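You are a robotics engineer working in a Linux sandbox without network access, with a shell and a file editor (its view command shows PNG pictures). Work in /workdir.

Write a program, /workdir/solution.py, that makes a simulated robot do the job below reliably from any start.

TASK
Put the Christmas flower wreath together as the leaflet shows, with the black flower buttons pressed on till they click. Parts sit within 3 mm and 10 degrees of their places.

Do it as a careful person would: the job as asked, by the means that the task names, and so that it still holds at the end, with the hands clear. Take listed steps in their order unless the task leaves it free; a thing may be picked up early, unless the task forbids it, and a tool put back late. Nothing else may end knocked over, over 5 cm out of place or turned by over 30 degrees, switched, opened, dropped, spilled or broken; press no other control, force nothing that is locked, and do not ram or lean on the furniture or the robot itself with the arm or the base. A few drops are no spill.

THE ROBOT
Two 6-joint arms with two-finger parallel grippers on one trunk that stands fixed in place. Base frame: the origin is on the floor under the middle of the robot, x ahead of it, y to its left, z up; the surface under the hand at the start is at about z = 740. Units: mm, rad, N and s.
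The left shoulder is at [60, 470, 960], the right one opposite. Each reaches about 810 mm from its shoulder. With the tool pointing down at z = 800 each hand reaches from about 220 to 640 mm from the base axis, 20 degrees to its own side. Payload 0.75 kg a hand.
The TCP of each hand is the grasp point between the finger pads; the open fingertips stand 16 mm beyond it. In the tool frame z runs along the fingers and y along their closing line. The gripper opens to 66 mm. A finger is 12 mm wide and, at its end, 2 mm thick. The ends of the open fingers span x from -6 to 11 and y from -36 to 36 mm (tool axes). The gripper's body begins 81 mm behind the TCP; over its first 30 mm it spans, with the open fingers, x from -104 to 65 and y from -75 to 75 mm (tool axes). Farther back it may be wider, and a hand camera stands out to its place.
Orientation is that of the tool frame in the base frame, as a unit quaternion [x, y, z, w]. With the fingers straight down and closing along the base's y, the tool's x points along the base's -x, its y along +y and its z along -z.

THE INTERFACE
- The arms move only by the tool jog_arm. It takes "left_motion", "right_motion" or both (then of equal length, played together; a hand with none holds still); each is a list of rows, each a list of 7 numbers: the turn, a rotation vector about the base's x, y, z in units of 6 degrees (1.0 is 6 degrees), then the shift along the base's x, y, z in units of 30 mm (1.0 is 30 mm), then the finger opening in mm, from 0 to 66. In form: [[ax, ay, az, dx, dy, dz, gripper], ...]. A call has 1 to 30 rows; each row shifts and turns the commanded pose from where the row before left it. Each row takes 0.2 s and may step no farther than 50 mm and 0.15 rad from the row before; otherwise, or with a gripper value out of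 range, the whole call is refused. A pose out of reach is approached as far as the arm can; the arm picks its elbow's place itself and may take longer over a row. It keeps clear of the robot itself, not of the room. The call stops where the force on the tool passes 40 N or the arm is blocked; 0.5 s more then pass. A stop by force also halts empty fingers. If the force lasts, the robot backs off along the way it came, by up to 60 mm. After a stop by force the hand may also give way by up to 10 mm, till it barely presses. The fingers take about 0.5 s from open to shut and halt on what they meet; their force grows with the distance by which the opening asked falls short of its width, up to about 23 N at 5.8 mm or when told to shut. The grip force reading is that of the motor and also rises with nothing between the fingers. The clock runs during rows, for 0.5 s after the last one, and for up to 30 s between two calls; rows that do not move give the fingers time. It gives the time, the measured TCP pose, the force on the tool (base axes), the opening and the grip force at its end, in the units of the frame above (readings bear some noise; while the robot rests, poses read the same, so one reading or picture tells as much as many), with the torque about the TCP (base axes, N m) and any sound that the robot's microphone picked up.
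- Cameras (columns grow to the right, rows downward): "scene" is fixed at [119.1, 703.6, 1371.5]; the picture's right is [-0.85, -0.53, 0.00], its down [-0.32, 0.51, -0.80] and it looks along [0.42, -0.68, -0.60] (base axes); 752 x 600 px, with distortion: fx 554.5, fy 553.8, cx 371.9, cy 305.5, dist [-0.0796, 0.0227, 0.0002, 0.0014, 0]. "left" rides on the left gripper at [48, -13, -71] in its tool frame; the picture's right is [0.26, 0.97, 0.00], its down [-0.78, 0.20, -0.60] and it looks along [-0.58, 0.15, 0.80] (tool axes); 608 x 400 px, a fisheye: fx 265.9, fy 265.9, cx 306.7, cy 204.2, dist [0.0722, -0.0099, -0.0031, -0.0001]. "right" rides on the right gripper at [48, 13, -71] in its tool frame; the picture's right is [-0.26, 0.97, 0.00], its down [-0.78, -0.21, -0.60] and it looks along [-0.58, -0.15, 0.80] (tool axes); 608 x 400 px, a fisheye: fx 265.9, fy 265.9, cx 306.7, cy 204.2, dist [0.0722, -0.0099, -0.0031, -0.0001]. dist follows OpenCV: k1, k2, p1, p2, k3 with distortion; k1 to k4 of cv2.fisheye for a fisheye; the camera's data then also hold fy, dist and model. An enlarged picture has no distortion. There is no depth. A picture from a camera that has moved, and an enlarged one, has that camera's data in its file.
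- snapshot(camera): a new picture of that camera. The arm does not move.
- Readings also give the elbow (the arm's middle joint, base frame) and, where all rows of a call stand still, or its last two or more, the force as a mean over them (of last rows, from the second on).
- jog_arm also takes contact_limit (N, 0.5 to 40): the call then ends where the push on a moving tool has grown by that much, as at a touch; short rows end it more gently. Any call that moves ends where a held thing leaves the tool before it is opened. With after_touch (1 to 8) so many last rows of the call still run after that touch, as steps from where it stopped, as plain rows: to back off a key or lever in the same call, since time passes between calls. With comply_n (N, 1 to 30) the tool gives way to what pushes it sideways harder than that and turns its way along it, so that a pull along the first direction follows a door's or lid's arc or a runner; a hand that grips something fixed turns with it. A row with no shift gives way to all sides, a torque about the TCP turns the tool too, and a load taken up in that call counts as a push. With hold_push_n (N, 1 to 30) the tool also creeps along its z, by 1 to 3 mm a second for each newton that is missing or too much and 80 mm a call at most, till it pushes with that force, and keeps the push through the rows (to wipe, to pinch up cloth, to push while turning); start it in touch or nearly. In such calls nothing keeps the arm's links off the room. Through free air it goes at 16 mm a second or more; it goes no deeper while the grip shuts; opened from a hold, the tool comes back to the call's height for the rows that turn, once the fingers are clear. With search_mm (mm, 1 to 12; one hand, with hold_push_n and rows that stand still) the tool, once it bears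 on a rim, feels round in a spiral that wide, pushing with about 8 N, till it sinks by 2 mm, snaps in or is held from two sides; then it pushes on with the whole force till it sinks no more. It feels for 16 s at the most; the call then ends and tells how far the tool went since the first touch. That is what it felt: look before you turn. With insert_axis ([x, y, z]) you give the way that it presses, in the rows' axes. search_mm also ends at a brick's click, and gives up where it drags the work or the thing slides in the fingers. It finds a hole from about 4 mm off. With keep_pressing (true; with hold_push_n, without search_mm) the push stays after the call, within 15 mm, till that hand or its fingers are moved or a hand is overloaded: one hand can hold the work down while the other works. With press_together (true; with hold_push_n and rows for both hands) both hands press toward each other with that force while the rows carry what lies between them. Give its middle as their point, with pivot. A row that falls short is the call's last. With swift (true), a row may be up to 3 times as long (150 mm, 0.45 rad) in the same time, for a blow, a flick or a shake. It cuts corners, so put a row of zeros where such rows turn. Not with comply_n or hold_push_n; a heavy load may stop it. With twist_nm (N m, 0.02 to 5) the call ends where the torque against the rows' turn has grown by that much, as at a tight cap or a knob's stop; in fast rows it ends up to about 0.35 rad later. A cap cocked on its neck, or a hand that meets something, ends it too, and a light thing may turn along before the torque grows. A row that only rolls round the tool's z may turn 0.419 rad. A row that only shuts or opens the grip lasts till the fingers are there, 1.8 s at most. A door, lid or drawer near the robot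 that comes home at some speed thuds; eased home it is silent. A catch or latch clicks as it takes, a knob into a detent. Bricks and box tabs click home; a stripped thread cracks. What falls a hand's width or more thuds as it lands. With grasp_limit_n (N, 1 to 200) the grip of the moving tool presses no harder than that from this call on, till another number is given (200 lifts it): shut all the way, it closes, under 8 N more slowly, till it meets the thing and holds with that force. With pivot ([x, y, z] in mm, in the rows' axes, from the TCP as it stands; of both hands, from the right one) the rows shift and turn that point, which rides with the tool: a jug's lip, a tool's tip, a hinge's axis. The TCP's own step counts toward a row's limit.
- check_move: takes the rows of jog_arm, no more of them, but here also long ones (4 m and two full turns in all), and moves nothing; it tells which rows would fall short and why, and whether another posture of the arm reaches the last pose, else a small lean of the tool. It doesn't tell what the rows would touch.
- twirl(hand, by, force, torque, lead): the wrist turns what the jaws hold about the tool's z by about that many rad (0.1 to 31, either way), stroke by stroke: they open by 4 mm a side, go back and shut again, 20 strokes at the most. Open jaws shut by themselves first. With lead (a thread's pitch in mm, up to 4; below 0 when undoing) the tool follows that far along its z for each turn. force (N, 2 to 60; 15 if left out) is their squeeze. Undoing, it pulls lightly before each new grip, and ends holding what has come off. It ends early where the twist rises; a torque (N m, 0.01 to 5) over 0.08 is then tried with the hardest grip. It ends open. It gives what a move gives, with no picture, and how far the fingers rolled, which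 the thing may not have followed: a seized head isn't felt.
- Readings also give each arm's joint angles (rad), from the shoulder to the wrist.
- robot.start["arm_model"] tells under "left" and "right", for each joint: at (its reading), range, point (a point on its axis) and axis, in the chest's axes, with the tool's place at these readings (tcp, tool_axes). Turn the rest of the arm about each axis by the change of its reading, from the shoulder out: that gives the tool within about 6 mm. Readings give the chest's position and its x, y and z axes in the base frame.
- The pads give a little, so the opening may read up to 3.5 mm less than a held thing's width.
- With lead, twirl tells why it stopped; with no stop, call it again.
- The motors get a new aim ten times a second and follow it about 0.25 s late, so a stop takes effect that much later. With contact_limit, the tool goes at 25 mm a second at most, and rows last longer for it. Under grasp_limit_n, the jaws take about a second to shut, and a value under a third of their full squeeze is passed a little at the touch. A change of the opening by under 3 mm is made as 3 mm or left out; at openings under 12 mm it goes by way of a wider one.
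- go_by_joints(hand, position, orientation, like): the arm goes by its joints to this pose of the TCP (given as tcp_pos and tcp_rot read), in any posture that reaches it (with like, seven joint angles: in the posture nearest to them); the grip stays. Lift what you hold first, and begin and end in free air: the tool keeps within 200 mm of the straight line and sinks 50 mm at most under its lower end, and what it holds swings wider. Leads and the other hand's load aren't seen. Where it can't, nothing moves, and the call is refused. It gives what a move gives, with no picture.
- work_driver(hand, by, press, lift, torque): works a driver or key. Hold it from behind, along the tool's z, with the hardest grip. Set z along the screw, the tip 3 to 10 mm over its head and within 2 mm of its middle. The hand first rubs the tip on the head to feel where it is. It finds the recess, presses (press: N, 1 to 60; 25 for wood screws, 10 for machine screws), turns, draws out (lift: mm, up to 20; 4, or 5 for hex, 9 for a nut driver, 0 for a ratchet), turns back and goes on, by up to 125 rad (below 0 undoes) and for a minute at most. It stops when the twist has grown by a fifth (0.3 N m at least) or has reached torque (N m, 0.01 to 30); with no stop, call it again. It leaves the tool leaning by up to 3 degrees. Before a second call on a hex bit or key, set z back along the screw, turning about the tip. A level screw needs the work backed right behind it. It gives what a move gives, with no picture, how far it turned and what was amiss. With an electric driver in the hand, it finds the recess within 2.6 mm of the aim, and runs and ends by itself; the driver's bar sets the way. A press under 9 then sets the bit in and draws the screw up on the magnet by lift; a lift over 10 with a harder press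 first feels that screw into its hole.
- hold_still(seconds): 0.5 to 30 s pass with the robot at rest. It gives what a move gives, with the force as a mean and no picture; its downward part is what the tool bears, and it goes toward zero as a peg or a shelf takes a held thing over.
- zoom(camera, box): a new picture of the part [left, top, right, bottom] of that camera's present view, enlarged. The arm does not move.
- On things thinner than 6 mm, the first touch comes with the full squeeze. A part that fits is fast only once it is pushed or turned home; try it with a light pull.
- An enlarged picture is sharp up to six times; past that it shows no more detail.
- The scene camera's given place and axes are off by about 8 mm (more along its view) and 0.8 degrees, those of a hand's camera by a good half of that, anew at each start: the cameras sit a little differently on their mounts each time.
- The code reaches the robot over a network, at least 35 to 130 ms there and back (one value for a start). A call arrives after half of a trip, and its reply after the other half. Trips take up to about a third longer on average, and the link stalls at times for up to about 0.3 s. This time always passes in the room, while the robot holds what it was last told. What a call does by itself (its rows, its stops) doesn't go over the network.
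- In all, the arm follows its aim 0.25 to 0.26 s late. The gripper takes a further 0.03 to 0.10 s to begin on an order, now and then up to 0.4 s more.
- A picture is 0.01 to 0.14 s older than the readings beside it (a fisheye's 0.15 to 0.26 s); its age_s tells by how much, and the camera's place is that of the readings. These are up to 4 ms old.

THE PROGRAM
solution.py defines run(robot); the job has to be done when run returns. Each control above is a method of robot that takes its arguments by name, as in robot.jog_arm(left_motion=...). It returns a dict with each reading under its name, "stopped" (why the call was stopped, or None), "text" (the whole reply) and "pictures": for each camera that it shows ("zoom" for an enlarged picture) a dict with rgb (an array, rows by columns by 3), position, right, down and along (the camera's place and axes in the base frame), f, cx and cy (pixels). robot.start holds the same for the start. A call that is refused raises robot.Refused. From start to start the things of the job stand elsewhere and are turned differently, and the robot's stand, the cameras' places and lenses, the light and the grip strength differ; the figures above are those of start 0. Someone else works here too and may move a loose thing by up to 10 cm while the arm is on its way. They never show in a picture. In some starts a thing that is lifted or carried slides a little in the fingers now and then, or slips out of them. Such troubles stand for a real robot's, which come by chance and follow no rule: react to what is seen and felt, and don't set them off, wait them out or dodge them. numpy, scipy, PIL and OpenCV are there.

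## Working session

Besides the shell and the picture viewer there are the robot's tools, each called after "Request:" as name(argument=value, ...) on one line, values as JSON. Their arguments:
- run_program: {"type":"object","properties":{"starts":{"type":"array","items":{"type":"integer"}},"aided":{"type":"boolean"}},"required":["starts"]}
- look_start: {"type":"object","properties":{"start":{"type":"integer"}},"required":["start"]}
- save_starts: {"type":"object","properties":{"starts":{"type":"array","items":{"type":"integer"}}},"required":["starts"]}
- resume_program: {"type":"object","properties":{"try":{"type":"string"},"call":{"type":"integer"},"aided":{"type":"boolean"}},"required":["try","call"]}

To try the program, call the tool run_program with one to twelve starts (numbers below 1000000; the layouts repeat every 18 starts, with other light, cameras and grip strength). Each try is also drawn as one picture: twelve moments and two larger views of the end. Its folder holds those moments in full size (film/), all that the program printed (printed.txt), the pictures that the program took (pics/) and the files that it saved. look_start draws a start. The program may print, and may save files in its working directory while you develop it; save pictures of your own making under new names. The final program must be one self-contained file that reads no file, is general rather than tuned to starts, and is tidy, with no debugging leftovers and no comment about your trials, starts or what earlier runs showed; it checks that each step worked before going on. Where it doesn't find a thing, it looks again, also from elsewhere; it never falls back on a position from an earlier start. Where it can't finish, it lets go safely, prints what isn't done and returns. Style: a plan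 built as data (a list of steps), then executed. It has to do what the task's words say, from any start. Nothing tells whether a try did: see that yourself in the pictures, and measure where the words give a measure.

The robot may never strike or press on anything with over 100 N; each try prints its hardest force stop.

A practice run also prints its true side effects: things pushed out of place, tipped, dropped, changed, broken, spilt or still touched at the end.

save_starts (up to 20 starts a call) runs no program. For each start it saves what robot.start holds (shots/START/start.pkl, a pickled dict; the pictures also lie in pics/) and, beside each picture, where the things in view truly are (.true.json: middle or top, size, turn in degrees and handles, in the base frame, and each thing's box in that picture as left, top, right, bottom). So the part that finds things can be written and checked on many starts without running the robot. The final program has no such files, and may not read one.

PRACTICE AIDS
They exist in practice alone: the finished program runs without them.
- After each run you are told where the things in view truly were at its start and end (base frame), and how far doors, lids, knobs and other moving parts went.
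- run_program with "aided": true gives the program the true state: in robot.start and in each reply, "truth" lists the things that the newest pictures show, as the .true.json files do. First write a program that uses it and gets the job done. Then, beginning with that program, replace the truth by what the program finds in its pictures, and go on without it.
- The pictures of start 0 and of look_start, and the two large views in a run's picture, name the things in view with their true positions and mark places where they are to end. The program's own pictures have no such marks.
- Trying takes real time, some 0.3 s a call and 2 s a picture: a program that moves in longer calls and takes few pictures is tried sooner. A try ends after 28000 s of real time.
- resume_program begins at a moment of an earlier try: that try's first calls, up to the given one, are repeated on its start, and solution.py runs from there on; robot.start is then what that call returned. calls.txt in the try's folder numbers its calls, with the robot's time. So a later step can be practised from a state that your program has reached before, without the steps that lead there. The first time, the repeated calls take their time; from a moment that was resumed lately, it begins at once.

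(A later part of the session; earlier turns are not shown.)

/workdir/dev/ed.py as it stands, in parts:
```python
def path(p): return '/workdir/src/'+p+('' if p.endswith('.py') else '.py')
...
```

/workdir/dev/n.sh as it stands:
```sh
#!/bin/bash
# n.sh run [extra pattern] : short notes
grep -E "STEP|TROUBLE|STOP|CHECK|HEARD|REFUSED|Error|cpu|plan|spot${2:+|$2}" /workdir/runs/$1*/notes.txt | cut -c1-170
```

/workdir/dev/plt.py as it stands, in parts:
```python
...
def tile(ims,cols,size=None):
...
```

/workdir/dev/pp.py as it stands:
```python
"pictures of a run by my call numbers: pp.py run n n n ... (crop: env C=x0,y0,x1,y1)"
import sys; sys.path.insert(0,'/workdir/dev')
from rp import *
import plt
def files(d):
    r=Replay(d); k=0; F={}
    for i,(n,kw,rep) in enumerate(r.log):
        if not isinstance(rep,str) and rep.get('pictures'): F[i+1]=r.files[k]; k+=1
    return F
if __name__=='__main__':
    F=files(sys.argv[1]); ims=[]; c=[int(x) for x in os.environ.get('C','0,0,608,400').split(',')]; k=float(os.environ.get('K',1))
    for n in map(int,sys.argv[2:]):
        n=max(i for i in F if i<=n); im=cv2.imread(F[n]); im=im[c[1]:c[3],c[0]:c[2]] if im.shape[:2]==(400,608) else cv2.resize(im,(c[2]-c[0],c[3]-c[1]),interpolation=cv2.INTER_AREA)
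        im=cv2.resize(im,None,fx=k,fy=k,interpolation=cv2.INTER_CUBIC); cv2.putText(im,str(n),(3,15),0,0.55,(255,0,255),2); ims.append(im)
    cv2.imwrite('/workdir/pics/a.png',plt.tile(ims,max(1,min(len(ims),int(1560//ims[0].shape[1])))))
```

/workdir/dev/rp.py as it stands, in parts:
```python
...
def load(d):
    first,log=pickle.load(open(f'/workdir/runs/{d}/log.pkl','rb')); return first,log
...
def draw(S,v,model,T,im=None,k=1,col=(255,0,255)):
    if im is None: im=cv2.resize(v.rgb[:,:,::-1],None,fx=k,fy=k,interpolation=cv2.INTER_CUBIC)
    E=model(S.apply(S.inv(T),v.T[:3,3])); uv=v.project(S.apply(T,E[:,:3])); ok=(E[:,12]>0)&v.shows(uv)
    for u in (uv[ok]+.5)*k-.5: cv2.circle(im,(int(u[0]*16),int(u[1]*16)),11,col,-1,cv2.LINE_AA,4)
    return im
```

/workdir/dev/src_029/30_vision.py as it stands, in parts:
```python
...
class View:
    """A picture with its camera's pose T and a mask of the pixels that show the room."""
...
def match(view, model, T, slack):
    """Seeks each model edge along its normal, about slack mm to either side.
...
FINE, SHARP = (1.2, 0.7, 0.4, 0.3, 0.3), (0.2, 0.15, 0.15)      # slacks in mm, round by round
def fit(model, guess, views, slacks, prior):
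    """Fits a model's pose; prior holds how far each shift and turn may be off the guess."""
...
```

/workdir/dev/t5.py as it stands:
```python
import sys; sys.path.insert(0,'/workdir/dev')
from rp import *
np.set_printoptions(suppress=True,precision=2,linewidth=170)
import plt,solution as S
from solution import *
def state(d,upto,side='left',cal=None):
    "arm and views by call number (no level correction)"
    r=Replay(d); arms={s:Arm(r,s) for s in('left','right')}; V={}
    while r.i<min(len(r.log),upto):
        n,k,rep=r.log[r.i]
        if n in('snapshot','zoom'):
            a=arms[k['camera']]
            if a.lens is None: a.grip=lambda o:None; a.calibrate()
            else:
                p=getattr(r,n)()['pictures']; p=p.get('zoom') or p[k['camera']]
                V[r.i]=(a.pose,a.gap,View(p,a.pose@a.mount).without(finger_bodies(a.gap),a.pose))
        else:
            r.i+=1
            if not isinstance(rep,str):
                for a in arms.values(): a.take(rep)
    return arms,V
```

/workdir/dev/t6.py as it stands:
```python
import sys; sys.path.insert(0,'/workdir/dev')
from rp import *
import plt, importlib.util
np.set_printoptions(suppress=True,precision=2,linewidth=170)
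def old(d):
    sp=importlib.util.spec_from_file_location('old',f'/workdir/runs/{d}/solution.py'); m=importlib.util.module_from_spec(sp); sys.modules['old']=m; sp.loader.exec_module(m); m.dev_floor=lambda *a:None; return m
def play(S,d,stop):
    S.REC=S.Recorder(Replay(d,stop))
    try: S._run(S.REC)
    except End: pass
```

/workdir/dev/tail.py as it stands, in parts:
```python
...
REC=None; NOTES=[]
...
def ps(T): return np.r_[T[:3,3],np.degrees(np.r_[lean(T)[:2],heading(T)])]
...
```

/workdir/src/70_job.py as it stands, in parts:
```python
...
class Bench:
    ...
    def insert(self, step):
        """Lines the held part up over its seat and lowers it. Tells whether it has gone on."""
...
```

View /workdir/pics/a.png

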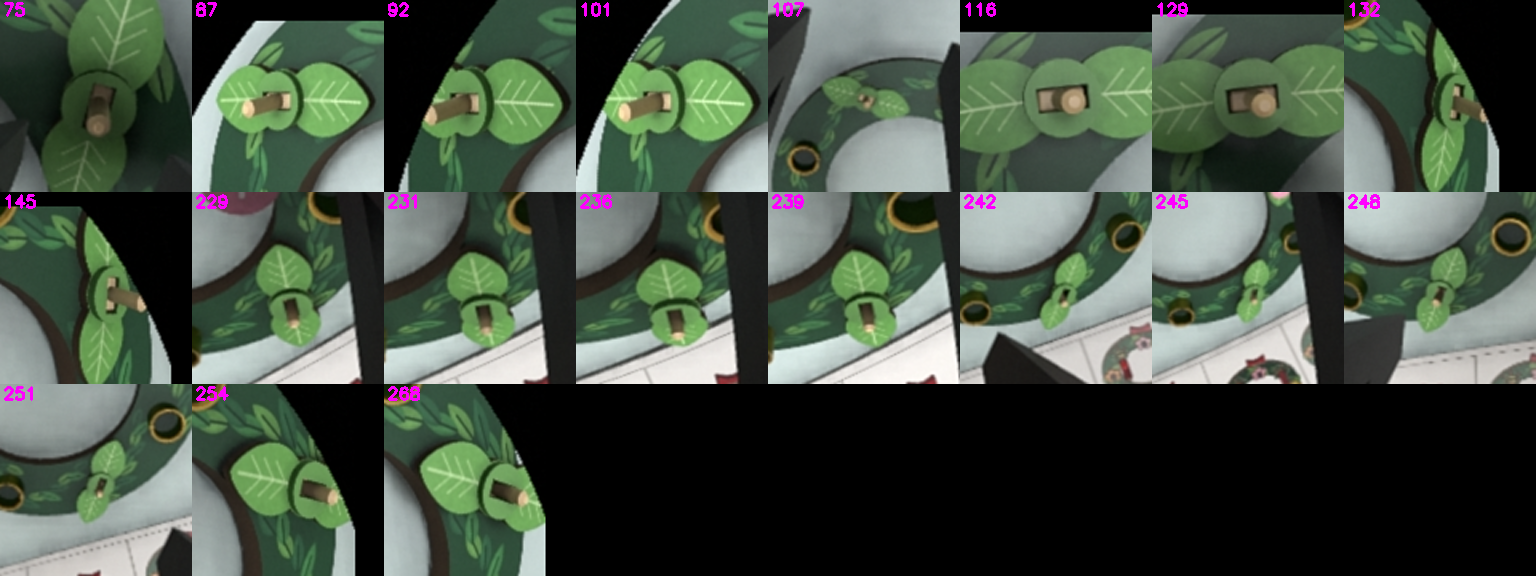

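```bash
cd /workdir && awk -F'[][ ]' '$2>=144 && $2<=232' runs/030_start118/notes.txt | grep -E "ring|STEP|held" | cut -c1-150; C=130,250,330,400 K=2.5 python3 dev/pp.py 030_start118 184 188 194 197; cat runs/030_start118/printed.txt | head -20
```

```text
[145 202] ring [520.71 119.05 753.84  -0.01   0.01  94.04] q 0.76 304 marks 109 187 [0.08 0.07 0.11 0.15 0.15 0.11]
[145 202] STEP leaf pair None [  0.   97.5   0.    0.    0.  140. ]
[157 225] held [ 0.25  0.14 -2.4   0.33  0.24 -7.6 ] 0.68 gap 19.30
[157 225] ring [523.68 119.44 754.11   0.11  -0.07  94.1 ] q 0.75 161 marks 55 86 [0.16 0.25 0.29 0.34 0.35 0.38]
[161 233] held [ 0.25  0.15 -2.37  0.01  0.19 -7.44] 0.78 gap 19.30
[161 233] ring [523.68 119.11 753.93   0.1    0.1   94.  ] q 0.66 114 marks 30 64 [0.14 0.26 0.23 0.4  0.32 0.4 ]
[167 240] held [ 0.24  0.2  -2.43  0.37  0.61 -7.36] 0.69 gap 19.30
[167 240] ring [523.34 119.16 754.17   0.12  -0.09  93.97] q 0.81 75 marks 1 8 [0.13 0.31 0.2  0.36 0.25 0.95]
[170 242] ring [522.81 120.02 754.23   0.06   0.    94.27] q 0.70 144 marks 41 86 [0.1  0.17 0.23 0.3  0.21 0.21]
[170 242] STEP leaf pair None [97.5  0.   0.   0.   0.  50. ]
[182 263] held [ 0.52  0.   -2.75  0.67 -0.43 -8.38] 0.74 gap 19.30
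[182 263] ring [519.05 121.06 754.34   0.09   0.1   94.58] q 0.79 189 marks 77 126 [0.1  0.12 0.17 0.25 0.3  0.16]
[188 276] held [ 0.49  0.01 -2.67  0.8  -0.45 -8.05] 0.77 gap 19.30
[188 276] ring [518.54 120.92 754.25  -0.13  -0.02  94.51] q 0.85 167 marks 69 93 [0.1  0.1  0.12 0.17 0.25 0.14]
[194 283] held [ 0.48  0.18 -2.64  0.8  -0.81 -7.75] 0.72 gap 19.30
[194 283] ring [518.35 121.06 753.92  -0.05  -0.03  94.43] q 0.82 123 marks 58 78 [0.1  0.14 0.13 0.22 0.26 0.17]
[197 285] ring [518.58 121.   754.04   0.05  -0.11  94.52] q 0.77 198 marks 87 130 [0.1  0.08 0.13 0.19 0.21 0.11]
[197 285] STEP flower orange [ 0.  97.5  8.   0.   0.  90. ]
[208 305] held [-0.88 -1.78 -2.07 -0.52  0.66 19.89] 0.92 gap 44.60
[208 305] ring [522.95 119.41 753.92   0.    -0.01  94.46] q 0.70 131 marks 41 72 [0.16 0.31 0.3  0.43 0.37 0.44]
[211 310] held [-0.88 -1.78 -2.05 -0.46  0.62 19.93] 0.92 gap 44.60
[211 310] ring [522.87 119.76 753.9   -0.05   0.01  94.4 ] q 0.69 108 marks 25 50 [0.16 0.26 0.23 0.37 0.29 0.39]
[216 316] held [-0.9  -1.78 -1.95 -0.34  0.53 19.96] 0.90 gap 44.60
[216 316] ring [522.97 119.69 753.91  -0.07  -0.05  94.33] q 0.80 81 marks 8 13 [0.19 0.37 0.22 0.39 0.28 0.5 ]
[219 318] ring [522.64 119.88 753.79  -0.05   0.02  94.31] q 0.69 151 marks 48 92 [0.13 0.16 0.25 0.29 0.23 0.21]
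[219 318] STEP flower pink [97.5  0.   8.   0.   0.   0. ]
[229 334] held [ 0.38 -1.71 -1.91  0.36  0.08 18.17] 0.94 gap 44.80
[229 334] ring [519.57 120.95 754.15  -0.06  -0.07  94.57] q 0.72 209 marks 81 140 [0.1  0.11 0.16 0.23 0.21 0.16]
[231 337] held [ 0.35 -1.71 -1.87  0.4   0.09 18.2 ] 0.93 gap 44.80
[231 337] ring [519.07 121.04 754.21  -0.07   0.07  94.47] q 0.65 182 marks 68 136 [0.1  0.1  0.13 0.21 0.2  0.18]
Stopped, because the flower does not go on.
Not mounted: teal flower
Not mounted: yellow flower
Not mounted: a button
Not mounted: a button
Not mounted: a button
Not mounted: a button
Not mounted: a collar
Not mounted: a collar
Not mounted: a collar
Not mounted: a collar
Not mounted: a candle
Not mounted: a candle
Not mounted: a candle
Not mounted: a candle
```

View /workdir/pics/a.png

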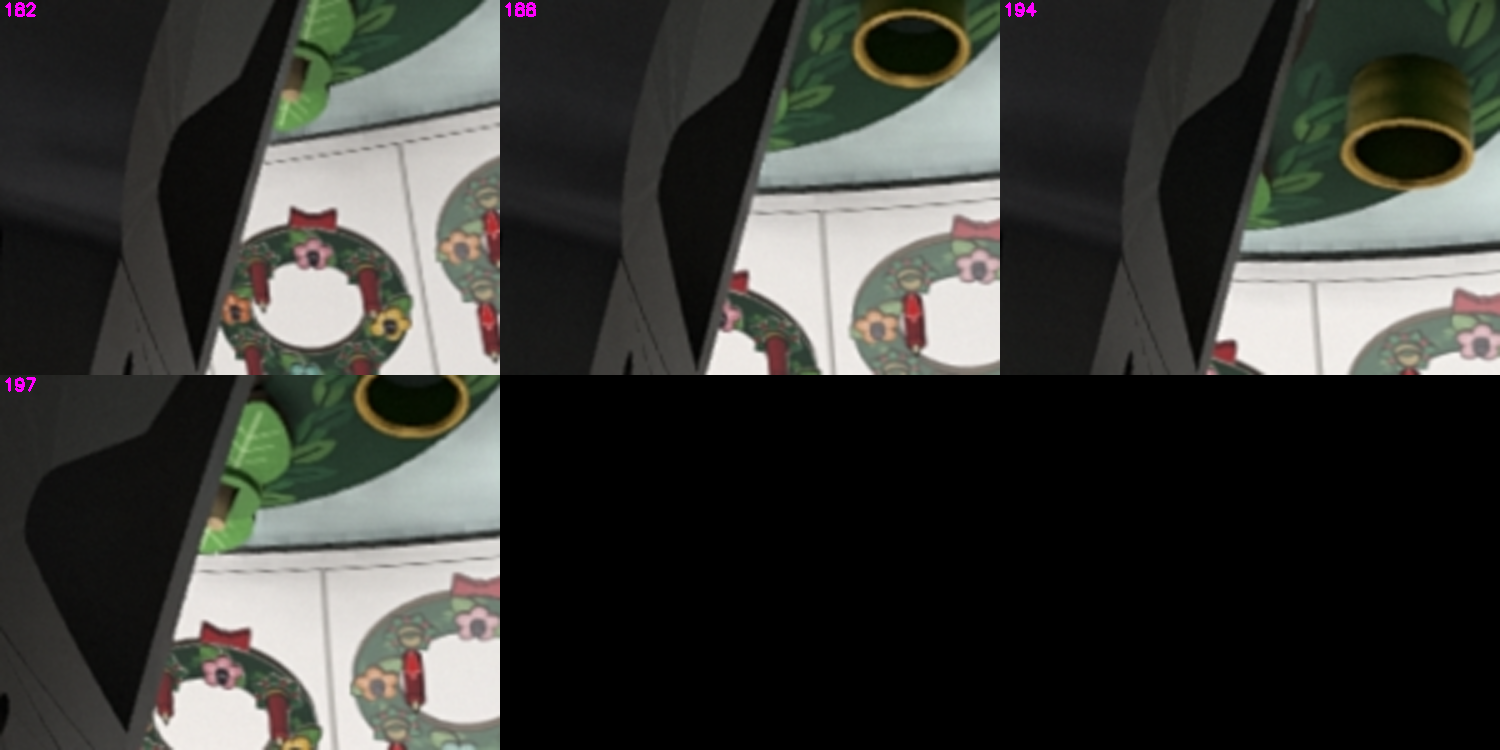

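```bash
cd /workdir && cat > dev/fl.py <<'EOF'
"fl.py run:n run:n ... floor maps"
import sys; sys.path.insert(0,'/workdir/dev')
import cv2,glob,plt
ims=[]
for a in sys.argv[1:]:
    d,*n=a.split(':')
    fs=sorted(glob.glob(f'/workdir/runs/{d}/floor*.png'),key=lambda f:int(f.split('floor')[-1][:-4]))
    for f in ([fs[int(k)] for k in n] if n else fs):
        im=cv2.imread(f); cv2.putText(im,d[-3:]+' '+f.split('floor')[-1][:-4],(3,15),0,0.55,(255,0,255),2); ims.append(im)
cv2.imwrite('/workdir/pics/a.png',plt.tile(ims,4))
EOF
python3 dev/fl.py 030_start111:0:1:-1 030_start114:0:-1 030_start108:0:1:-1 030_start118:0:1 030_start112:-1 030_start117:-1; for s in 111 114; do dev/n.sh 030_start$s | grep -v CHECK | head -14; done
```

```text
[44 62] STEP leaf pair None [ -97.5    0.     0.     0.     0.  -130. ]
[67 97] STEP leaf pair None [  0.   97.5   0.    0.    0.  140. ]
[120 187] plan inf 0 7 37 inf None 0
[120 187] TROUBLE the ring cannot be brought within reach
[143 217] plan inf 0 7 9 inf None 0
[143 217] TROUBLE the ring cannot be brought within reach
[166 247] plan -25.02 0 7 253 -19.55 left [-23.93  -1.79  -1.83]
[186 271] plan -31.44 1 7 134 -23.78 left [-0.29 25.3  -0.79]
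[200 290] plan -33.21 1 7 80 -27.79 left [ 10.85 -14.23  -0.52]
[212 304] plan -35.85 2 7 0 inf None 0
[212 304] STEP leaf pair None [97.5  0.   0.   0.   0.  50. ]
[238 349] STEP leaf pair None [ -0.  -97.5   0.    0.    0.  -40. ]
[266 395] STEP flower pink [97.5  0.   8.   0.   0.   0. ]
[294 441] STEP flower yellow [ -0.  -97.5   8.    0.    0.  -90. ]
[44 62] STEP leaf pair None [ -0.  -97.5   0.    0.    0.  -40. ]
[65 90] STEP leaf pair None [97.5  0.   0.   0.   0.  50. ]
[105 153] plan -35.25 0 7 1540 -29.12 left [ 7.69 -8.3  -2.09]
[123 176] plan -39.75 1 7 415 -34.66 left [ 0.    0.   -0.52]
[135 191] plan -40.75 2 7 0 inf None 0
[135 191] STEP leaf pair None [  0.   97.5   0.    0.    0.  140. ]
[163 238] STEP leaf pair None [ -97.5    0.     0.     0.     0.  -130. ]
[188 277] STEP flower orange [ 0.  97.5  8.   0.   0.  90. ]
[229 331] STEP flower teal [-97.5   0.    8.    0.    0.  180. ]
[252 365] STEP flower pink [97.5  0.   8.   0.   0.   0. ]
[288 421] plan -17.80 0 7 1086 -14.31 left [-11.05  -2.41  -1.57]
[304 442] plan -21.16 1 7 0 inf None 0
[304 442] STEP flower yellow [ -0.  -97.5   8.    0.    0.  -90. ]
[325 476] STEP button None [-97.5   0.   16.    0.    0.  180. ]
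```

View /workdir/pics/a.png

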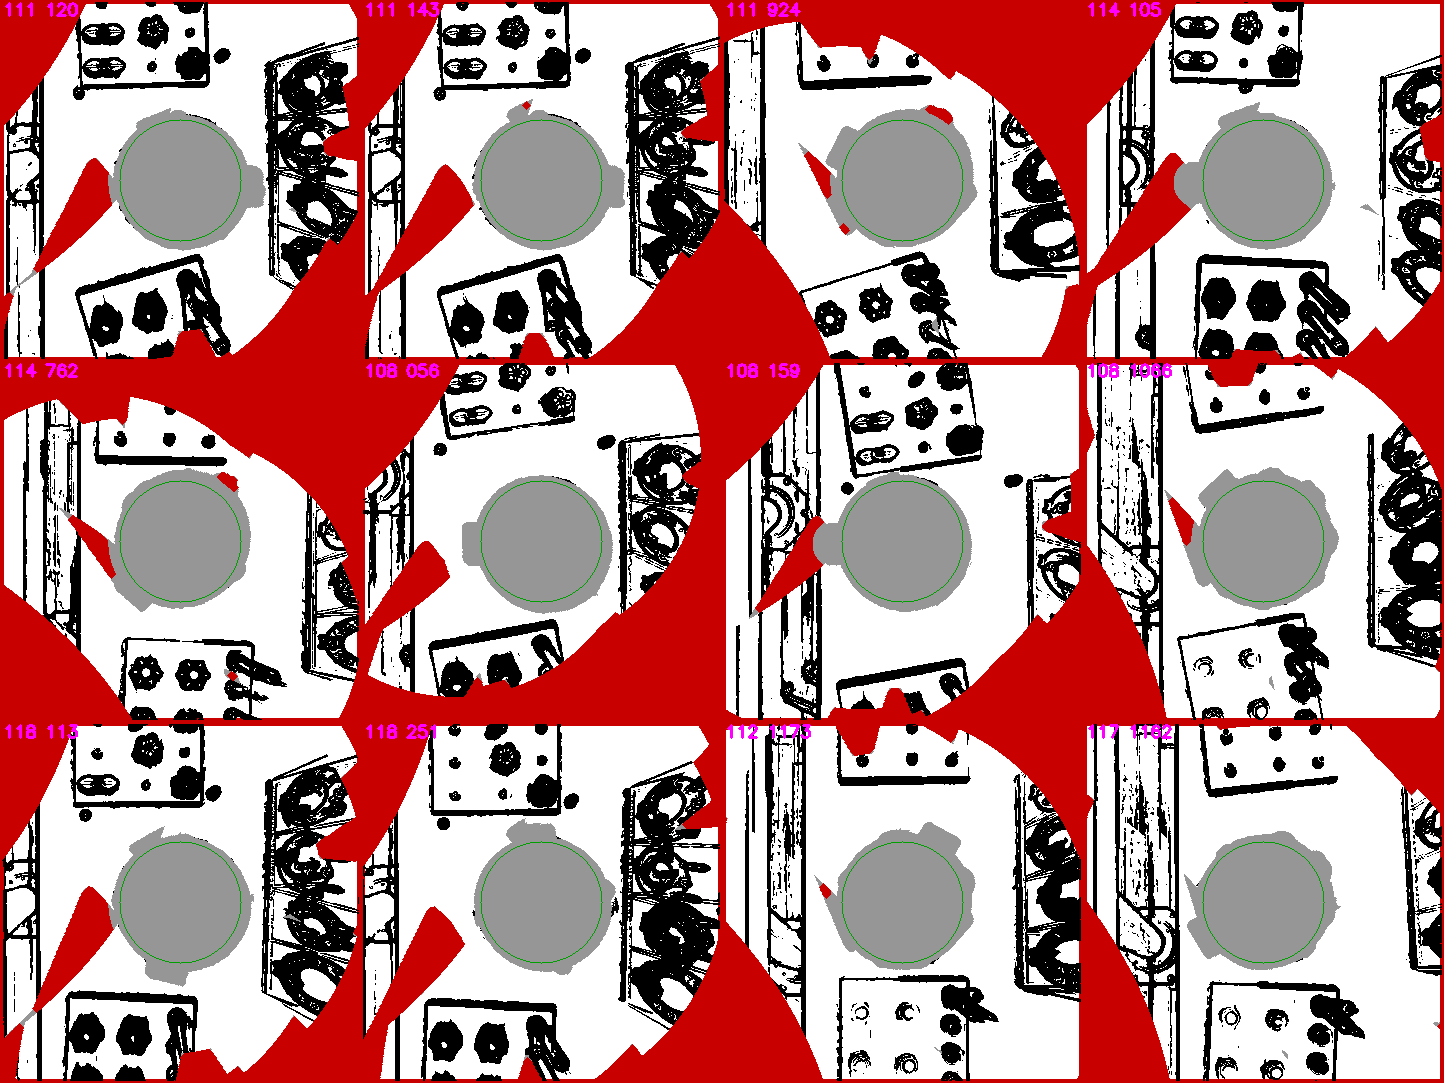

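```bash
cd /workdir && dev/n.sh 030_start120 'ways|see |at grip|gap' | awk -F'[][ ]' '$2>=690 && $2<=900' | grep -v "band gap" | cut -c1-150 | head -50; K=0.85 python3 dev/pp.py 030_start120 788 789 809 810 814 840
```

```text
[693 928] ways [0.85 0.52 0.24 0.24 0.2  0.24 0.17 0.17 0.19 0.22 0.18 0.15 0.22 0.2 ]
[693 928] see [557.58 439.37 740.67   0.16  -0.65  -0.  ] 0.85 [0.09 0.05 0.29 0.01 0.01 0.  ]
[697 936] at grip [ 0.6   0.05 -0.98] [-0.04 -1.54  0.14] 0.76
[698 938] gap 14.90
[703 945] held [ 0.58  0.46 -5.05  0.33 -1.07 -0.21] 0.80 gap 14.90
[708 953] held [ 0.57  0.48 -5.09  0.49 -1.08 -0.21] 0.66 gap 14.90
[712 958] held [ 0.53  0.49 -4.99  0.47 -1.01 -0.21] 0.68 gap 14.90
[716 961] held [ 0.45  0.43 -4.91  0.3  -0.87 -0.21] 0.58 gap 14.90
[719 965] HEARD snap
[724 968] CHECK button [ 0.32 -0.37 -0.19 -0.03  0.23 -0.  ] 0.75
[736 983] plan -12.75 0 7 255 -8.34 left [ 4.75 -6.43 -1.57]
[752 1004] plan -18.10 1 7 0 inf None 0
[752 1004] STEP button None [ -0.  -97.5  16.    0.    0.  -90. ]
[757 1012] ways [0.56 0.89 0.28 0.27 0.17 0.18 0.12 0.17 0.26 0.24 0.17 0.14 0.21 0.19]
[757 1012] see [617.74 411.66 754.8  -47.38 173.4   30.57] 0.89 [0.09 0.03 0.24 0.01 0.01 0.  ]
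[761 1016] ways [0.3  0.68 0.16 0.29 0.19 0.25 0.32 0.27 0.13 0.31 0.22 0.22 0.17 0.19]
[761 1016] see [615.5  408.02 751.67 -14.13 179.12   9.02] 0.68 [0.2  0.29 0.27 0.   0.01 0.  ]
[764 1022] at grip [ 0.79  0.33 -0.17] [-0.31 -0.99  0.05] 0.60
[765 1024] gap 14.40
[772 1033] spot (410+520j) 82.10
[785 1054] STEP button None [ -0.  -97.5  16.    0.    0.  -90. ]
[789 1056] ways [0.26 0.21 0.31 0.26 0.16 0.33 0.27 0.12 0.52 0.45 0.12 0.27 0.26 0.13]
[789 1056] see [ 425.28  521.69  746.76   25.67  -86.2  -163.41] 0.52 [0.23 0.14 0.52 0.01 0.01 0.01]
[792 1062] at grip [-0.41 -0.11 -1.44] [-0.06  0.41 -0.05] 0.44
[792 1062] TROUBLE the button is not between the fingers
[806 1084] STEP button None [ -0.  -97.5  16.    0.    0.  -90. ]
[810 1087] ways [0.27 0.21 0.26 0.27 0.08 0.26 0.25 0.16 0.51 0.52 0.19 0.33 0.34 0.14]
[810 1087] see [ 425.63  521.83  747.29   25.68  -86.2  -163.41] 0.52 [0.17 0.07 0.45 0.01 0.01 0.01]
[814 1091] ways [0.25 0.21 0.29 0.18 0.16 0.28 0.25 0.1  0.45 0.46 0.11 0.29 0.24 0.1 ]
[814 1091] see [ 424.65  521.39  746.72   24.28  -86.64 -164.37] 0.46 [0.15 0.12 0.49 0.01 0.01 0.01]
[814 1091] TROUBLE what looked like a button is none
[828 1113] STEP button None [ -0.  -97.5  16.    0.    0.  -90. ]
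[832 1116] ways [0.27 0.22 0.29 0.18 0.11 0.27 0.26 0.14 0.5  0.52 0.2  0.35 0.33 0.14]
[832 1116] see [ 425.42  521.88  747.06   25.39  -86.32 -163.6 ] 0.52 [0.17 0.07 0.46 0.01 0.01 0.01]
[836 1119] ways [0.27 0.21 0.3  0.19 0.17 0.28 0.24 0.11 0.45 0.47 0.1  0.28 0.24 0.11]
[836 1119] see [ 424.79  521.48  746.62   24.24  -86.65 -164.39] 0.47 [0.14 0.12 0.48 0.01 0.01 0.01]
[836 1119] TROUBLE what looked like a button is none
[850 1141] STEP button None [ -0.  -97.5  16.    0.    0.  -90. ]
[854 1145] ways [0.26 0.21 0.29 0.17 0.12 0.26 0.26 0.14 0.51 0.51 0.18 0.35 0.32 0.14]
[854 1145] see [ 425.67  521.92  747.16   25.62  -86.23 -163.45] 0.51 [0.18 0.07 0.45 0.01 0.01 0.01]
[858 1148] ways [0.31 0.21 0.28 0.19 0.17 0.27 0.27 0.11 0.45 0.47 0.13 0.26 0.23 0.11]
[858 1148] see [ 424.83  521.55  746.67   24.27  -86.67 -164.37] 0.47 [0.14 0.12 0.48 0.01 0.01 0.01]
[858 1148] TROUBLE what looked like a button is none
[872 1170] STEP button None [ -0.  -97.5  16.    0.    0.  -90. ]
[876 1173] ways [0.27 0.22 0.3  0.17 0.12 0.27 0.29 0.15 0.5  0.5  0.21 0.35 0.33 0.15]
[876 1173] see [ 425.55  521.93  746.78   25.76  -86.17 -163.36] 0.50 [0.18 0.07 0.46 0.01 0.01 0.01]
[880 1176] ways [0.31 0.22 0.31 0.17 0.16 0.25 0.27 0.18 0.48 0.47 0.11 0.26 0.25 0.1 ]
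[880 1176] see [ 424.93  521.38  746.56   23.39  -86.88 -164.95] 0.48 [0.15 0.11 0.47 0.01 0.01 0.01]
[880 1176] TROUBLE what looked like a button is none
[894 1199] STEP button None [ -0.  -97.5  16.    0.    0.  -90. ]
```

View /workdir/pics/a.png

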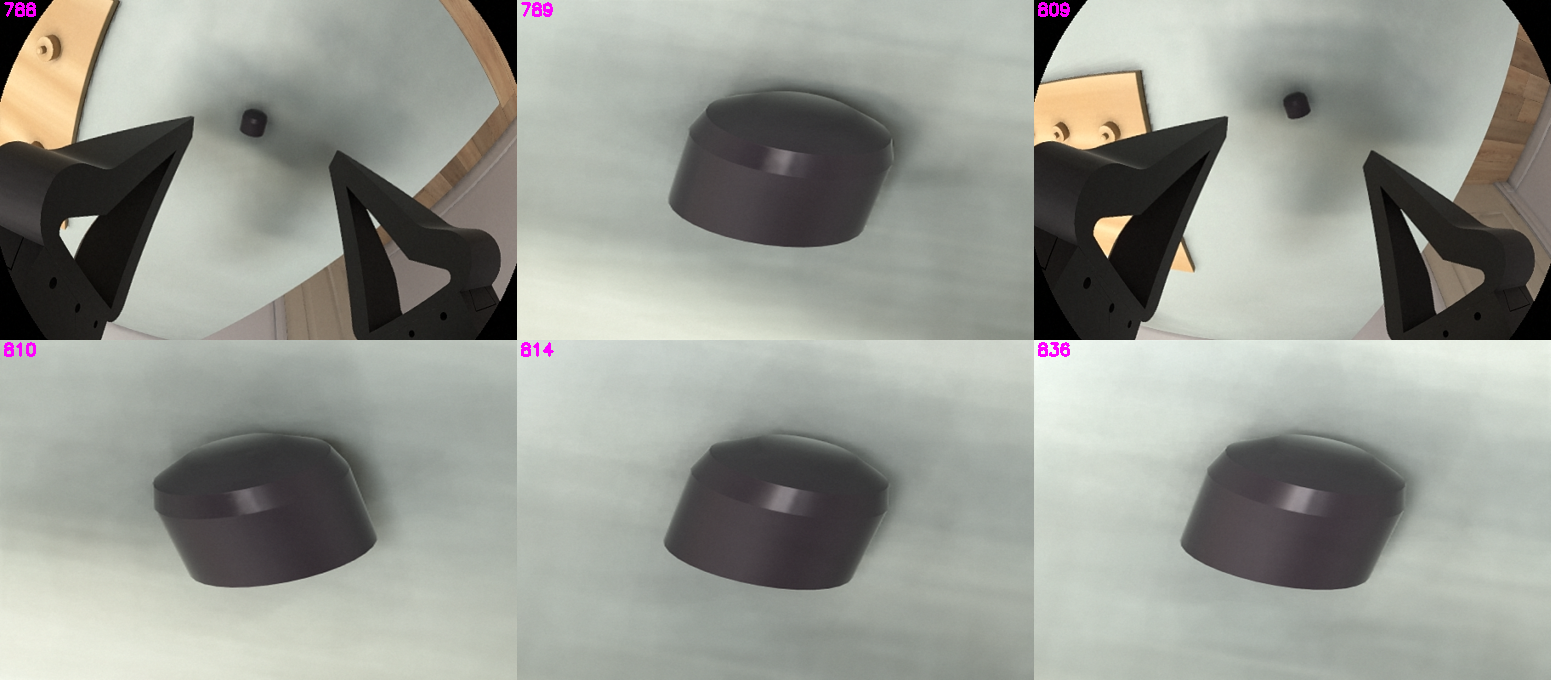

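```bash
cd /workdir && cat > /tmp/a.py <<'EOF'
import sys; sys.path.insert(0,'/workdir/dev')
from t6 import *
import pickle
out=[]
for d,stop in(('030_start120',815),('030_start115',700)):
    S=old(d)
    bp=S.button_pose
    def f(view,middle):
        r=bp(view,middle); out.append((d,S.REC.n,view.__dict__.copy(),middle,r.T,r.quality)); out[-1][2]['slopes']={}; return r
    S.button_pose=f
    play(S,d,stop)
pickle.dump(out,open('/workdir/dev/buttons.pkl','wb'))
for o in out: print(o[0],o[1],S.ps(o[4]),round(o[5],2))
EOF
time python3 /tmp/a.py
cat > /tmp/b.py <<'EOF'
import sys; sys.path.insert(0,'/workdir/dev')
from t5 import *
import pickle
B=pickle.load(open('/workdir/dev/buttons.pkl','rb')); ims=[]
for d,n,vd,mid,T,q in B:
    if q>0.7 : continue
    v=View.__new__(View); v.__dict__.update(vd)
    f=fit(button_edges,T,[v],(2,1.5,1,0.6,0.4,0.3)+SHARP,(3,3,5,.3,.3,.3))
    print(d,n,q,f.quality,ps(T),ps(f.T),np.degrees(np.arccos(f.T[2,2])))
    im=draw(S,v,button_edges,T); im=draw(S,v,button_edges,f.T,im,col=(0,255,0)); h=im.shape[0]; ims.append(cv2.resize(im[h//5:-h//5,h//5:-h//5],(380,380)))
cv2.imwrite('/workdir/pics/a.png',plt.tile(ims[:8],4))
EOF
python3 /tmp/b.py
```

```text
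030_start120 509 [339.86 333.5  740.51  -0.39  -0.56  -0.  ] 0.83
030_start120 590 [519.2  300.67 756.48   0.04  -0.53  -0.  ] 0.86
030_start120 693 [557.58 439.37 740.67   0.16  -0.65  -0.  ] 0.85
030_start120 757 [617.74 411.66 754.8  -47.38 173.4   30.57] 0.89
030_start120 761 [615.5  408.02 751.67 -14.13 179.12   9.02] 0.68
030_start120 789 [ 425.28  521.69  746.76   25.67  -86.2  -163.41] 0.52
030_start120 810 [ 425.63  521.83  747.29   25.68  -86.2  -163.41] 0.52
030_start120 814 [ 424.65  521.39  746.72   24.28  -86.64 -164.37] 0.46
030_start115 352 [334.5  335.21 740.02   0.12  -0.87  -0.  ] 0.84
030_start115 384 [502.5  413.51 755.96   0.22  -0.71   0.  ] 0.92
030_start115 517 [661.48 463.88 737.65   0.09  -0.03  -0.  ] 0.64
030_start115 521 [665.15 460.74 739.79  -0.03  -0.17   0.  ] 0.66
030_start115 548 [369.47 593.57 740.85  -0.02  -0.76   0.  ] 0.81
030_start115 605 [486.66 225.23 754.43  37.52 175.82 -24.09] 0.85
030_start115 609 [492.9  219.98 756.44  80.19 160.61 -53.06] 0.59
030_start115 613 [491.62 219.2  756.48  75.04 163.06 -49.43] 0.59
030_start115 638 [ 386.02  594.31  745.64   19.45  -87.83 -167.51] 0.45
030_start115 656 [ 385.33  594.46  744.79   16.58  -88.49 -169.4 ] 0.4
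030_start115 674 [ 385.67  594.2   746.54   19.14  -87.87 -167.73] 0.48
030_start115 692 [ 384.79  592.95  746.76   15.37  -88.86 -170.21] 0.42
030_start120 761 0.6789306316170154 0.6759456783591441 [615.5  408.02 751.67 -14.13 179.12   9.02] [615.45 408.08 751.72 -53.94 171.21  39.22] 179.50689503349585
030_start120 789 0.5163957365508977 0.5694900633517803 [ 425.28  521.69  746.76   25.67  -86.2  -163.41] [ 424.49  521.58  746.82   25.38  -79.53 -155.19] 83.48515489914278
030_start120 810 0.5163445577049831 0.5043306485700695 [ 425.63  521.83  747.29   25.68  -86.2  -163.41] [ 425.73  521.79  747.15   25.22  -86.51 -160.79] 90.11445848623298
030_start120 814 0.4640950800887233 0.5114449536776989 [ 424.65  521.39  746.72   24.28  -86.64 -164.37] [ 424.72  521.53  746.19   24.61  -85.8  -176.82] 89.26048856891994
030_start115 517 0.6365290519248658 0.7938881451734664 [661.48 463.88 737.65   0.09  -0.03  -0.  ] [661.23 463.74 738.34   1.54  -0.94  -0.76] 1.8015313155123844
030_start115 521 0.6553734750187389 0.8655889523560064 [665.15 460.74 739.79  -0.03  -0.17   0.  ] [664.82 461.09 740.68  -0.43  -2.34  -2.55] 2.3778929422383497
030_start115 609 0.591040955976255 0.7080338683979615 [492.9  219.98 756.44  80.19 160.61 -53.06] [492.43 222.19 757.85  65.26 164.47 -41.  ] 176.9407148107464
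030_start115 613 0.594598229214472 0.7226191653376279 [491.62 219.2  756.48  75.04 163.06 -49.43] [491.82 221.7  758.12  90.87 151.67 -63.88] 176.8046942249132
030_start115 638 0.4546554195658651 0.5378511245599642 [ 386.02  594.31  745.64   19.45  -87.83 -167.51] [ 385.17  594.21  745.87   19.17  -81.64 -164.57] 83.85662147295676
030_start115 656 0.3964881064158807 0.44141828348779544 [ 385.33  594.46  744.79   16.58  -88.49 -169.4 ] [ 385.06  593.42  747.64   15.38  -90.93 -174.5 ] 92.22219778530041
030_start115 674 0.47521048942328487 0.42990342715895624 [ 385.67  594.2   746.54   19.14  -87.87 -167.73] [ 385.77  594.19  747.2    19.49  -90.45 -172.32] 92.52289895903905
030_start115 692 0.4231637034392169 0.4241738924973239 [ 384.79  592.95  746.76   15.37  -88.86 -170.21] [ 385.27  592.59  748.18   12.43  -96.16 -169.11] 96.96459717956427
real	1m34.623s
user	1m33.396s
sys	0m1.132s
```

View /workdir/pics/a.png

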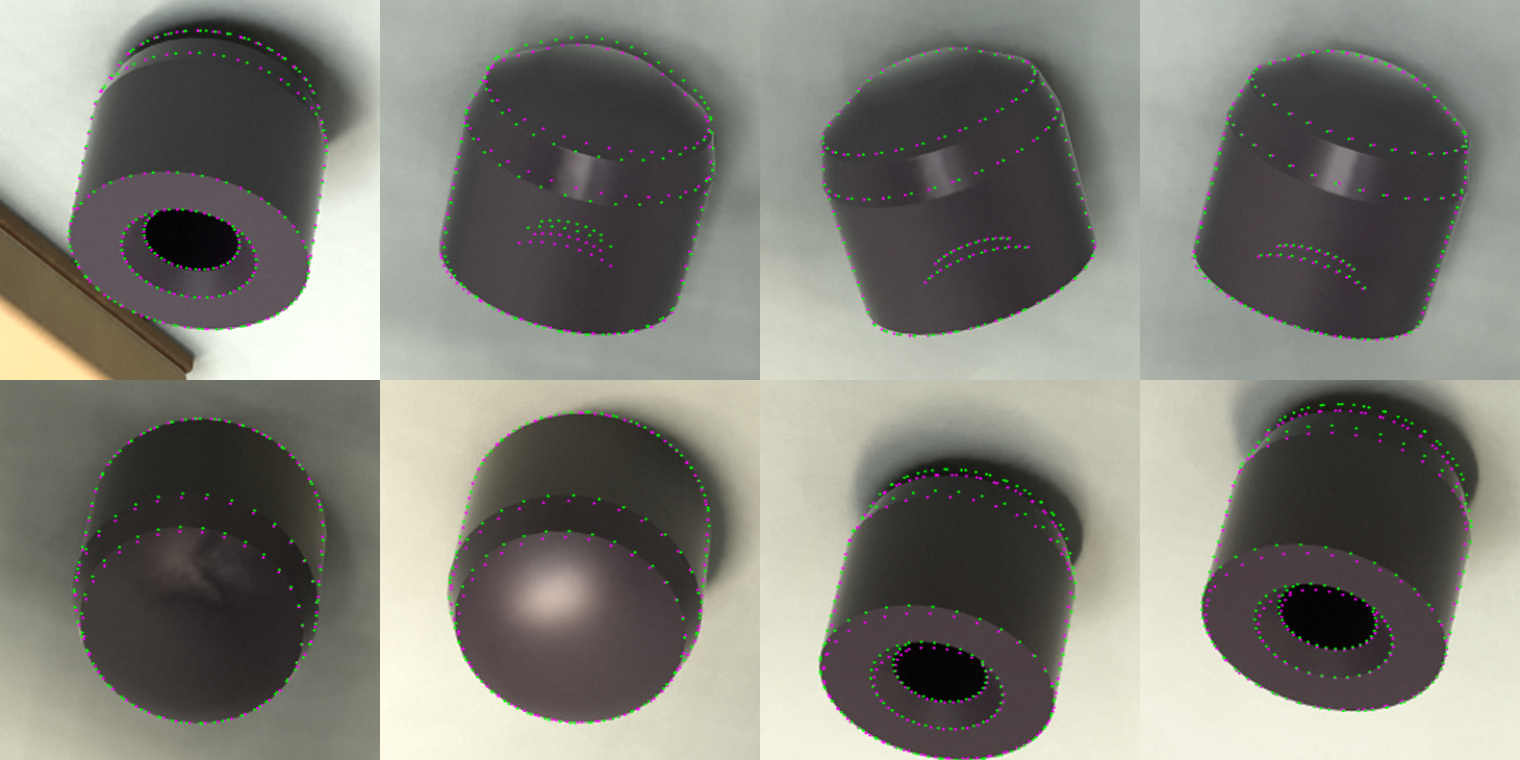

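```bash
cd /workdir && for d in runs/029_* runs/030_*; do echo "$d: $(grep -c STEP $d/notes.txt) steps; $(grep TROUBLE $d/notes.txt | sed 's/.*TROUBLE //' | sort | uniq -c | tr -s ' ' | tr '\n' ';') slid: $(grep -c 'slid?' $d/notes.txt) heard: $(grep HEARD $d/notes.txt | sed 's/.*HEARD //' | sort | uniq -c | tr -s ' '| tr '\n' ';')"; done; python3 - <<'EOF'
import re,glob,numpy as np
for f in sorted(glob.glob('/workdir/runs/03*/notes.txt')+glob.glob('/workdir/runs/029*/notes.txt')):
    last=None
    for l in open(f):
        if ' STEP ' in l: kind=l.split('STEP ')[1].split()[0]; first=True; last=None
        m=re.match(r'\[(\d+) \d+\] held \[(.*?)\] (\S+) gap (\S+)',l)
        if m:
            v=np.array(m[2].split(),float)
            if first:
                tilt=abs(v[3]) if kind=='candle' else np.hypot(v[3],v[4])
                z0={'leaf':-2,'flower':-2,'button':-4.2,'collar':-2}.get(kind)
                if tilt>4 or (z0 and abs(v[2]-z0)>2) or (z0 and abs(v[0])>3): print(f[14:26],m[1],kind,'first',v,m[3],m[4])
            elif abs(v[:3]-last[:3]).max()>1.5 or abs(v[3:5]-last[3:5]).max()>4: print(f[14:26],m[1],kind,'change',np.round(v-last,1),m[3],m[4])
            first=False; last=v
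EOF
```

```text
runs/029_start101: 9 steps;  1 the flower does not go on; 1 the flower is not in the hand; 2 the flower is not where it was; slid: 1 heard: 
runs/029_start102: 9 steps;  4 the flower is out of reach; slid: 0 heard: 
runs/029_start103: 5 steps;  3 the leaf pair does not go on; 1 what looked like a leaf pair is none; slid: 2 heard: 
runs/029_start104: 14 steps;  1 in put_back the hand was stopped on its way down; 1 the button is not where it was; 2 the hand was stopped on its way down; 1 what looked like a button is none; slid: 3 heard:  2 snap; 1 thud, thud;
runs/029_start105: 7 steps;  1 the hand was stopped on its way down; 2 the leaf pair does not go on; 1 the leaf pair is not where it was; slid: 1 heard: 
runs/029_start106: 5 steps;  3 the leaf pair does not go on; 1 the leaf pair is not where it was; slid: 1 heard: 
runs/030_start108: 19 steps;  10 the ring cannot be brought within reach; slid: 4 heard:  4 snap;
runs/030_start109: 21 steps;  1 the button is not in the hand; slid: 11 heard:  4 snap;
runs/030_start110: 20 steps;  slid: 1 heard:  4 snap;
runs/030_start111: 12 steps;  13 the ring cannot be brought within reach; slid: 1 heard:  4 snap;
runs/030_start112: 19 steps;  11 the ring cannot be brought within reach; slid: 3 heard:  4 snap;
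runs/030_start114: 15 steps;  10 the ring cannot be brought within reach; 3 what looked like a button is none; slid: 5 heard:  4 snap;
runs/030_start115: 23 steps;  1 the button is not where it was; 9 what looked like a button is none; slid: 1 heard:  3 snap;
runs/030_start116: 21 steps;  2 the ring cannot be brought within reach; 1 the ring has been moved; slid: 4 heard:  4 snap;
runs/030_start117: 22 steps;  11 the ring cannot be brought within reach; slid: 3 heard:  4 snap;
runs/030_start118: 16 steps;  10 the flower does not go on; slid: 0 heard: 
runs/030_start120: 21 steps;  1 the button is not between the fingers; 3 the ring cannot be brought within reach; 8 what looked like a button is none; slid: 2 heard:  3 snap;
runs/030_start123: 25 steps;  4 what looked like a button is none; slid: 1 heard:  4 snap;
029_start101 257 flower change [-0.6 -0.1  0.5 -1.6  7.8  0.1] 0.92 45.00
029_start101 281 flower change [-0.3 -0.   0.7 -1.2  4.9  0.3] 0.92 45.00
029_start101 289 flower change [ 2.1 -2.7  0.8 -3.6 25.   1. ] 0.21 42.10
029_start103 307 leaf change [-1.   0.1  2.5  1.7 11.3  1.8] 0.65 19.60
029_start103 314 leaf change [ 0.   0.   1.7  0.3 -0.7 -0.1] 0.66 19.60
029_start103 321 leaf change [ 0.   0.   0.8 -1.4  6.6  0.4] 0.60 19.60
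029_start103 346 leaf change [ 0.2  0.   1.7  4.3 14.8  0. ] 0.67 19.60
029_start104 202 flower first [ 1.74 -1.76 -6.13 -0.11  0.75 15.27] 0.92 44.40
029_start104 212 flower change [-1.6  0.   2.2 -0.5 11.5  0.7] 0.93 44.60
029_start104 220 flower change [-0.7  0.2  1.6  1.2  5.8  0.5] 0.90 44.80
029_start104 373 button first [ 0.29  0.61 -6.8   1.22 -0.8  14.95] 0.66 14.60
029_start104 441 button first [ 0.65  0.55 -6.74  0.63 -0.82 14.92] 0.75 14.80
029_start104 450 button change [ -4.9  -2.   11.9   1.  -16.5  -0. ] 0.51 14.60
029_start104 458 button change [  1.5   0.    2.2   1.4 -14.7   0.3] 0.62 14.50
029_start104 502 button first [ 0.35  0.44 -9.76  0.43 -0.85 15.03] 0.83 14.40
029_start105 50 leaf change [-1.  -0.   0.6 -0.2  8.6 -0.3] 0.73 19.50
029_start105 62 leaf change [-0.3 -0.   0.2 -0.2  5.5 -0.1] 0.70 19.50
029_start106 197 leaf first [-0.61  0.17  0.3   0.35  0.19  0.27] 0.65 19.60
029_start106 233 leaf change [ 0.3  0.1  0.3  0.4 -6.6  0.1] 0.64 19.60
030_start108 366 flower first [-1.05  1.74 -1.73 -0.2   9.75 52.48] 0.89 44.90
030_start109 864 collar change [ 0.   0.   1.8 -0.1 13.1 -0.3] 0.64 47.50
030_start110 178 leaf first [-0.92  0.18  0.12  0.77  0.36  0.07] 0.75 19.50
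030_start111 461 button change [ 0.  -0.  -1.6 -0.2 -0.   0. ] 0.69 14.50
030_start112 930 candle change [-1.9  0.1  0.8  0.1  1.3 -0. ] 0.77 19.50
030_start117 153 leaf change [-0.2  0.1  0.1  0.1  6.3  0.1] 0.75 19.20
030_start117 381 flower first [-1.000e-02  1.810e+00 -1.820e+00 -2.700e-01  6.350e+00  5.454e+01] 0.89 44.40
030_start118 1417 flower change [-1.   0.2  0.1  1.2  4.5 -1.2] 0.90 44.60
030_start120 337 flower first [-0.18  1.8  -1.18 -0.58 10.04 54.44] 0.92 44.60
030_start120 494 flower first [-0.22 -1.58 -0.69  0.64 10.25 17.79] 0.89 44.90
```

```bash
cd /workdir && grep -n -B14 -A22 "not in the hand" runs/030_start109/notes.txt | grep -vE "ring|land|pose cost|found|colour" | cut -c1-140; grep -B4 "is none" runs/030_start114/notes.txt runs/030_start123/notes.txt | grep -E "found|see|TROU" | cut -c1-160
```

```text
577-[584 893] at grip [-0.15  1.05 -0.29] [-0.6   0.12 -0.1 ] 0.59
578-[585 895] gap 14.50
580-[590 901] held [ -0.64   0.4   -4.36   0.06  -0.32 134.9 ] 0.70 gap 14.50
587-[597 915] slid? 0.47 0.48
588-[597 915] held [ -0.81   0.4   -4.1    0.18   0.02 134.9 ] 0.47 gap 14.50
589:[597 915] TROUBLE the button is not in the hand
590-[604 927] spot (370+570j) 79.65
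594-[609 938] sink 6.00 -0.30
595-[610 939] sink 7.80 -1.21
596-[611 940] sink 9.60 0.19
597-[612 942] sink 11.40 1.88
598-[613 943] sink 13.20 3.37
599-[614 945] sink 15.00 3.96
600-[615 946] sink 16.80 4.75
606-[632 973] STEP button None [-97.5   0.   16.    0.    0.  180. ]
609-[636 977] ways [0.81 0.53 0.21 0.21 0.22 0.18 0.24 0.16 0.19 0.19 0.21 0.22 0.18 0.2 ]
610-[636 977] see [369.91 570.37 739.94   0.51  -0.55   0.  ] 0.81 [0.08 0.07 0.3  0.01 0.01 0.  ]
runs/030_start114/notes.txt-[358 519] found button None [413.47 450.08 745.37  -0.01   0.01  -0.  ] 0.91
runs/030_start114/notes.txt-[359 519] see [ 413.6   450.41  756.36 -128.07  126.3    90.8 ] 0.38 [0.15 0.04 0.35 0.01 0.01 0.  ]
runs/030_start114/notes.txt:[359 519] TROUBLE what looked like a button is none
runs/030_start114/notes.txt-[410 586] found button None [414.03 450.05 744.44  -0.03  -0.01   0.  ] 0.90
runs/030_start114/notes.txt-[411 586] see [413.63 450.32 756.34 -88.11 156.8   58.67] 0.38 [0.15 0.04 0.34 0.01 0.01 0.  ]
runs/030_start114/notes.txt:[411 586] TROUBLE what looked like a button is none
runs/030_start114/notes.txt-[494 704] found button None [413.93 449.93 744.72  -0.06  -0.01   0.  ] 0.87
runs/030_start114/notes.txt-[495 704] see [413.57 450.27 756.57 -37.19 175.98  23.87] 0.38 [0.14 0.04 0.34 0.01 0.01 0.  ]
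runs/030_start114/notes.txt:[495 704] TROUBLE what looked like a button is none
runs/030_start123/notes.txt-[416 566] found button None [575.55 393.54 743.4   -0.02  -0.06  -0.  ] 0.77
runs/030_start123/notes.txt-[417 566] see [ 582.36  397.29  746.98   54.28  -71.76 -142.88] 0.46 [0.27 0.07 0.58 0.01 0.01 0.01]
runs/030_start123/notes.txt:[417 566] TROUBLE what looked like a button is none
runs/030_start123/notes.txt-[431 585] found button None [576.63 392.64 741.7   -0.08  -0.06  -0.  ] 0.85
runs/030_start123/notes.txt-[432 585] see [ 582.06  396.95  746.52   54.37  -71.7  -142.83] 0.48 [0.2  0.12 0.51 0.01 0.01 0.01]
runs/030_start123/notes.txt:[432 585] TROUBLE what looked like a button is none
runs/030_start123/notes.txt-[446 606] found button None [574.61 394.76 745.18   0.05  -0.02  -0.  ] 0.77
runs/030_start123/notes.txt-[447 606] see [ 582.42  396.97  746.44   54.42  -71.55 -142.74] 0.44 [0.21 0.1  0.54 0.01 0.01 0.01]
runs/030_start123/notes.txt:[447 606] TROUBLE what looked like a button is none
runs/030_start123/notes.txt-[461 625] found button None [578.06 393.04 739.76   0.13   0.01   0.  ] 0.89
runs/030_start123/notes.txt-[462 625] see [ 581.94  396.36  746.95   54.15  -71.66 -142.93] 0.47 [0.14 0.2  0.56 0.01 0.01 0.01]
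runs/030_start123/notes.txt:[462 625] TROUBLE what looked like a button is none
```

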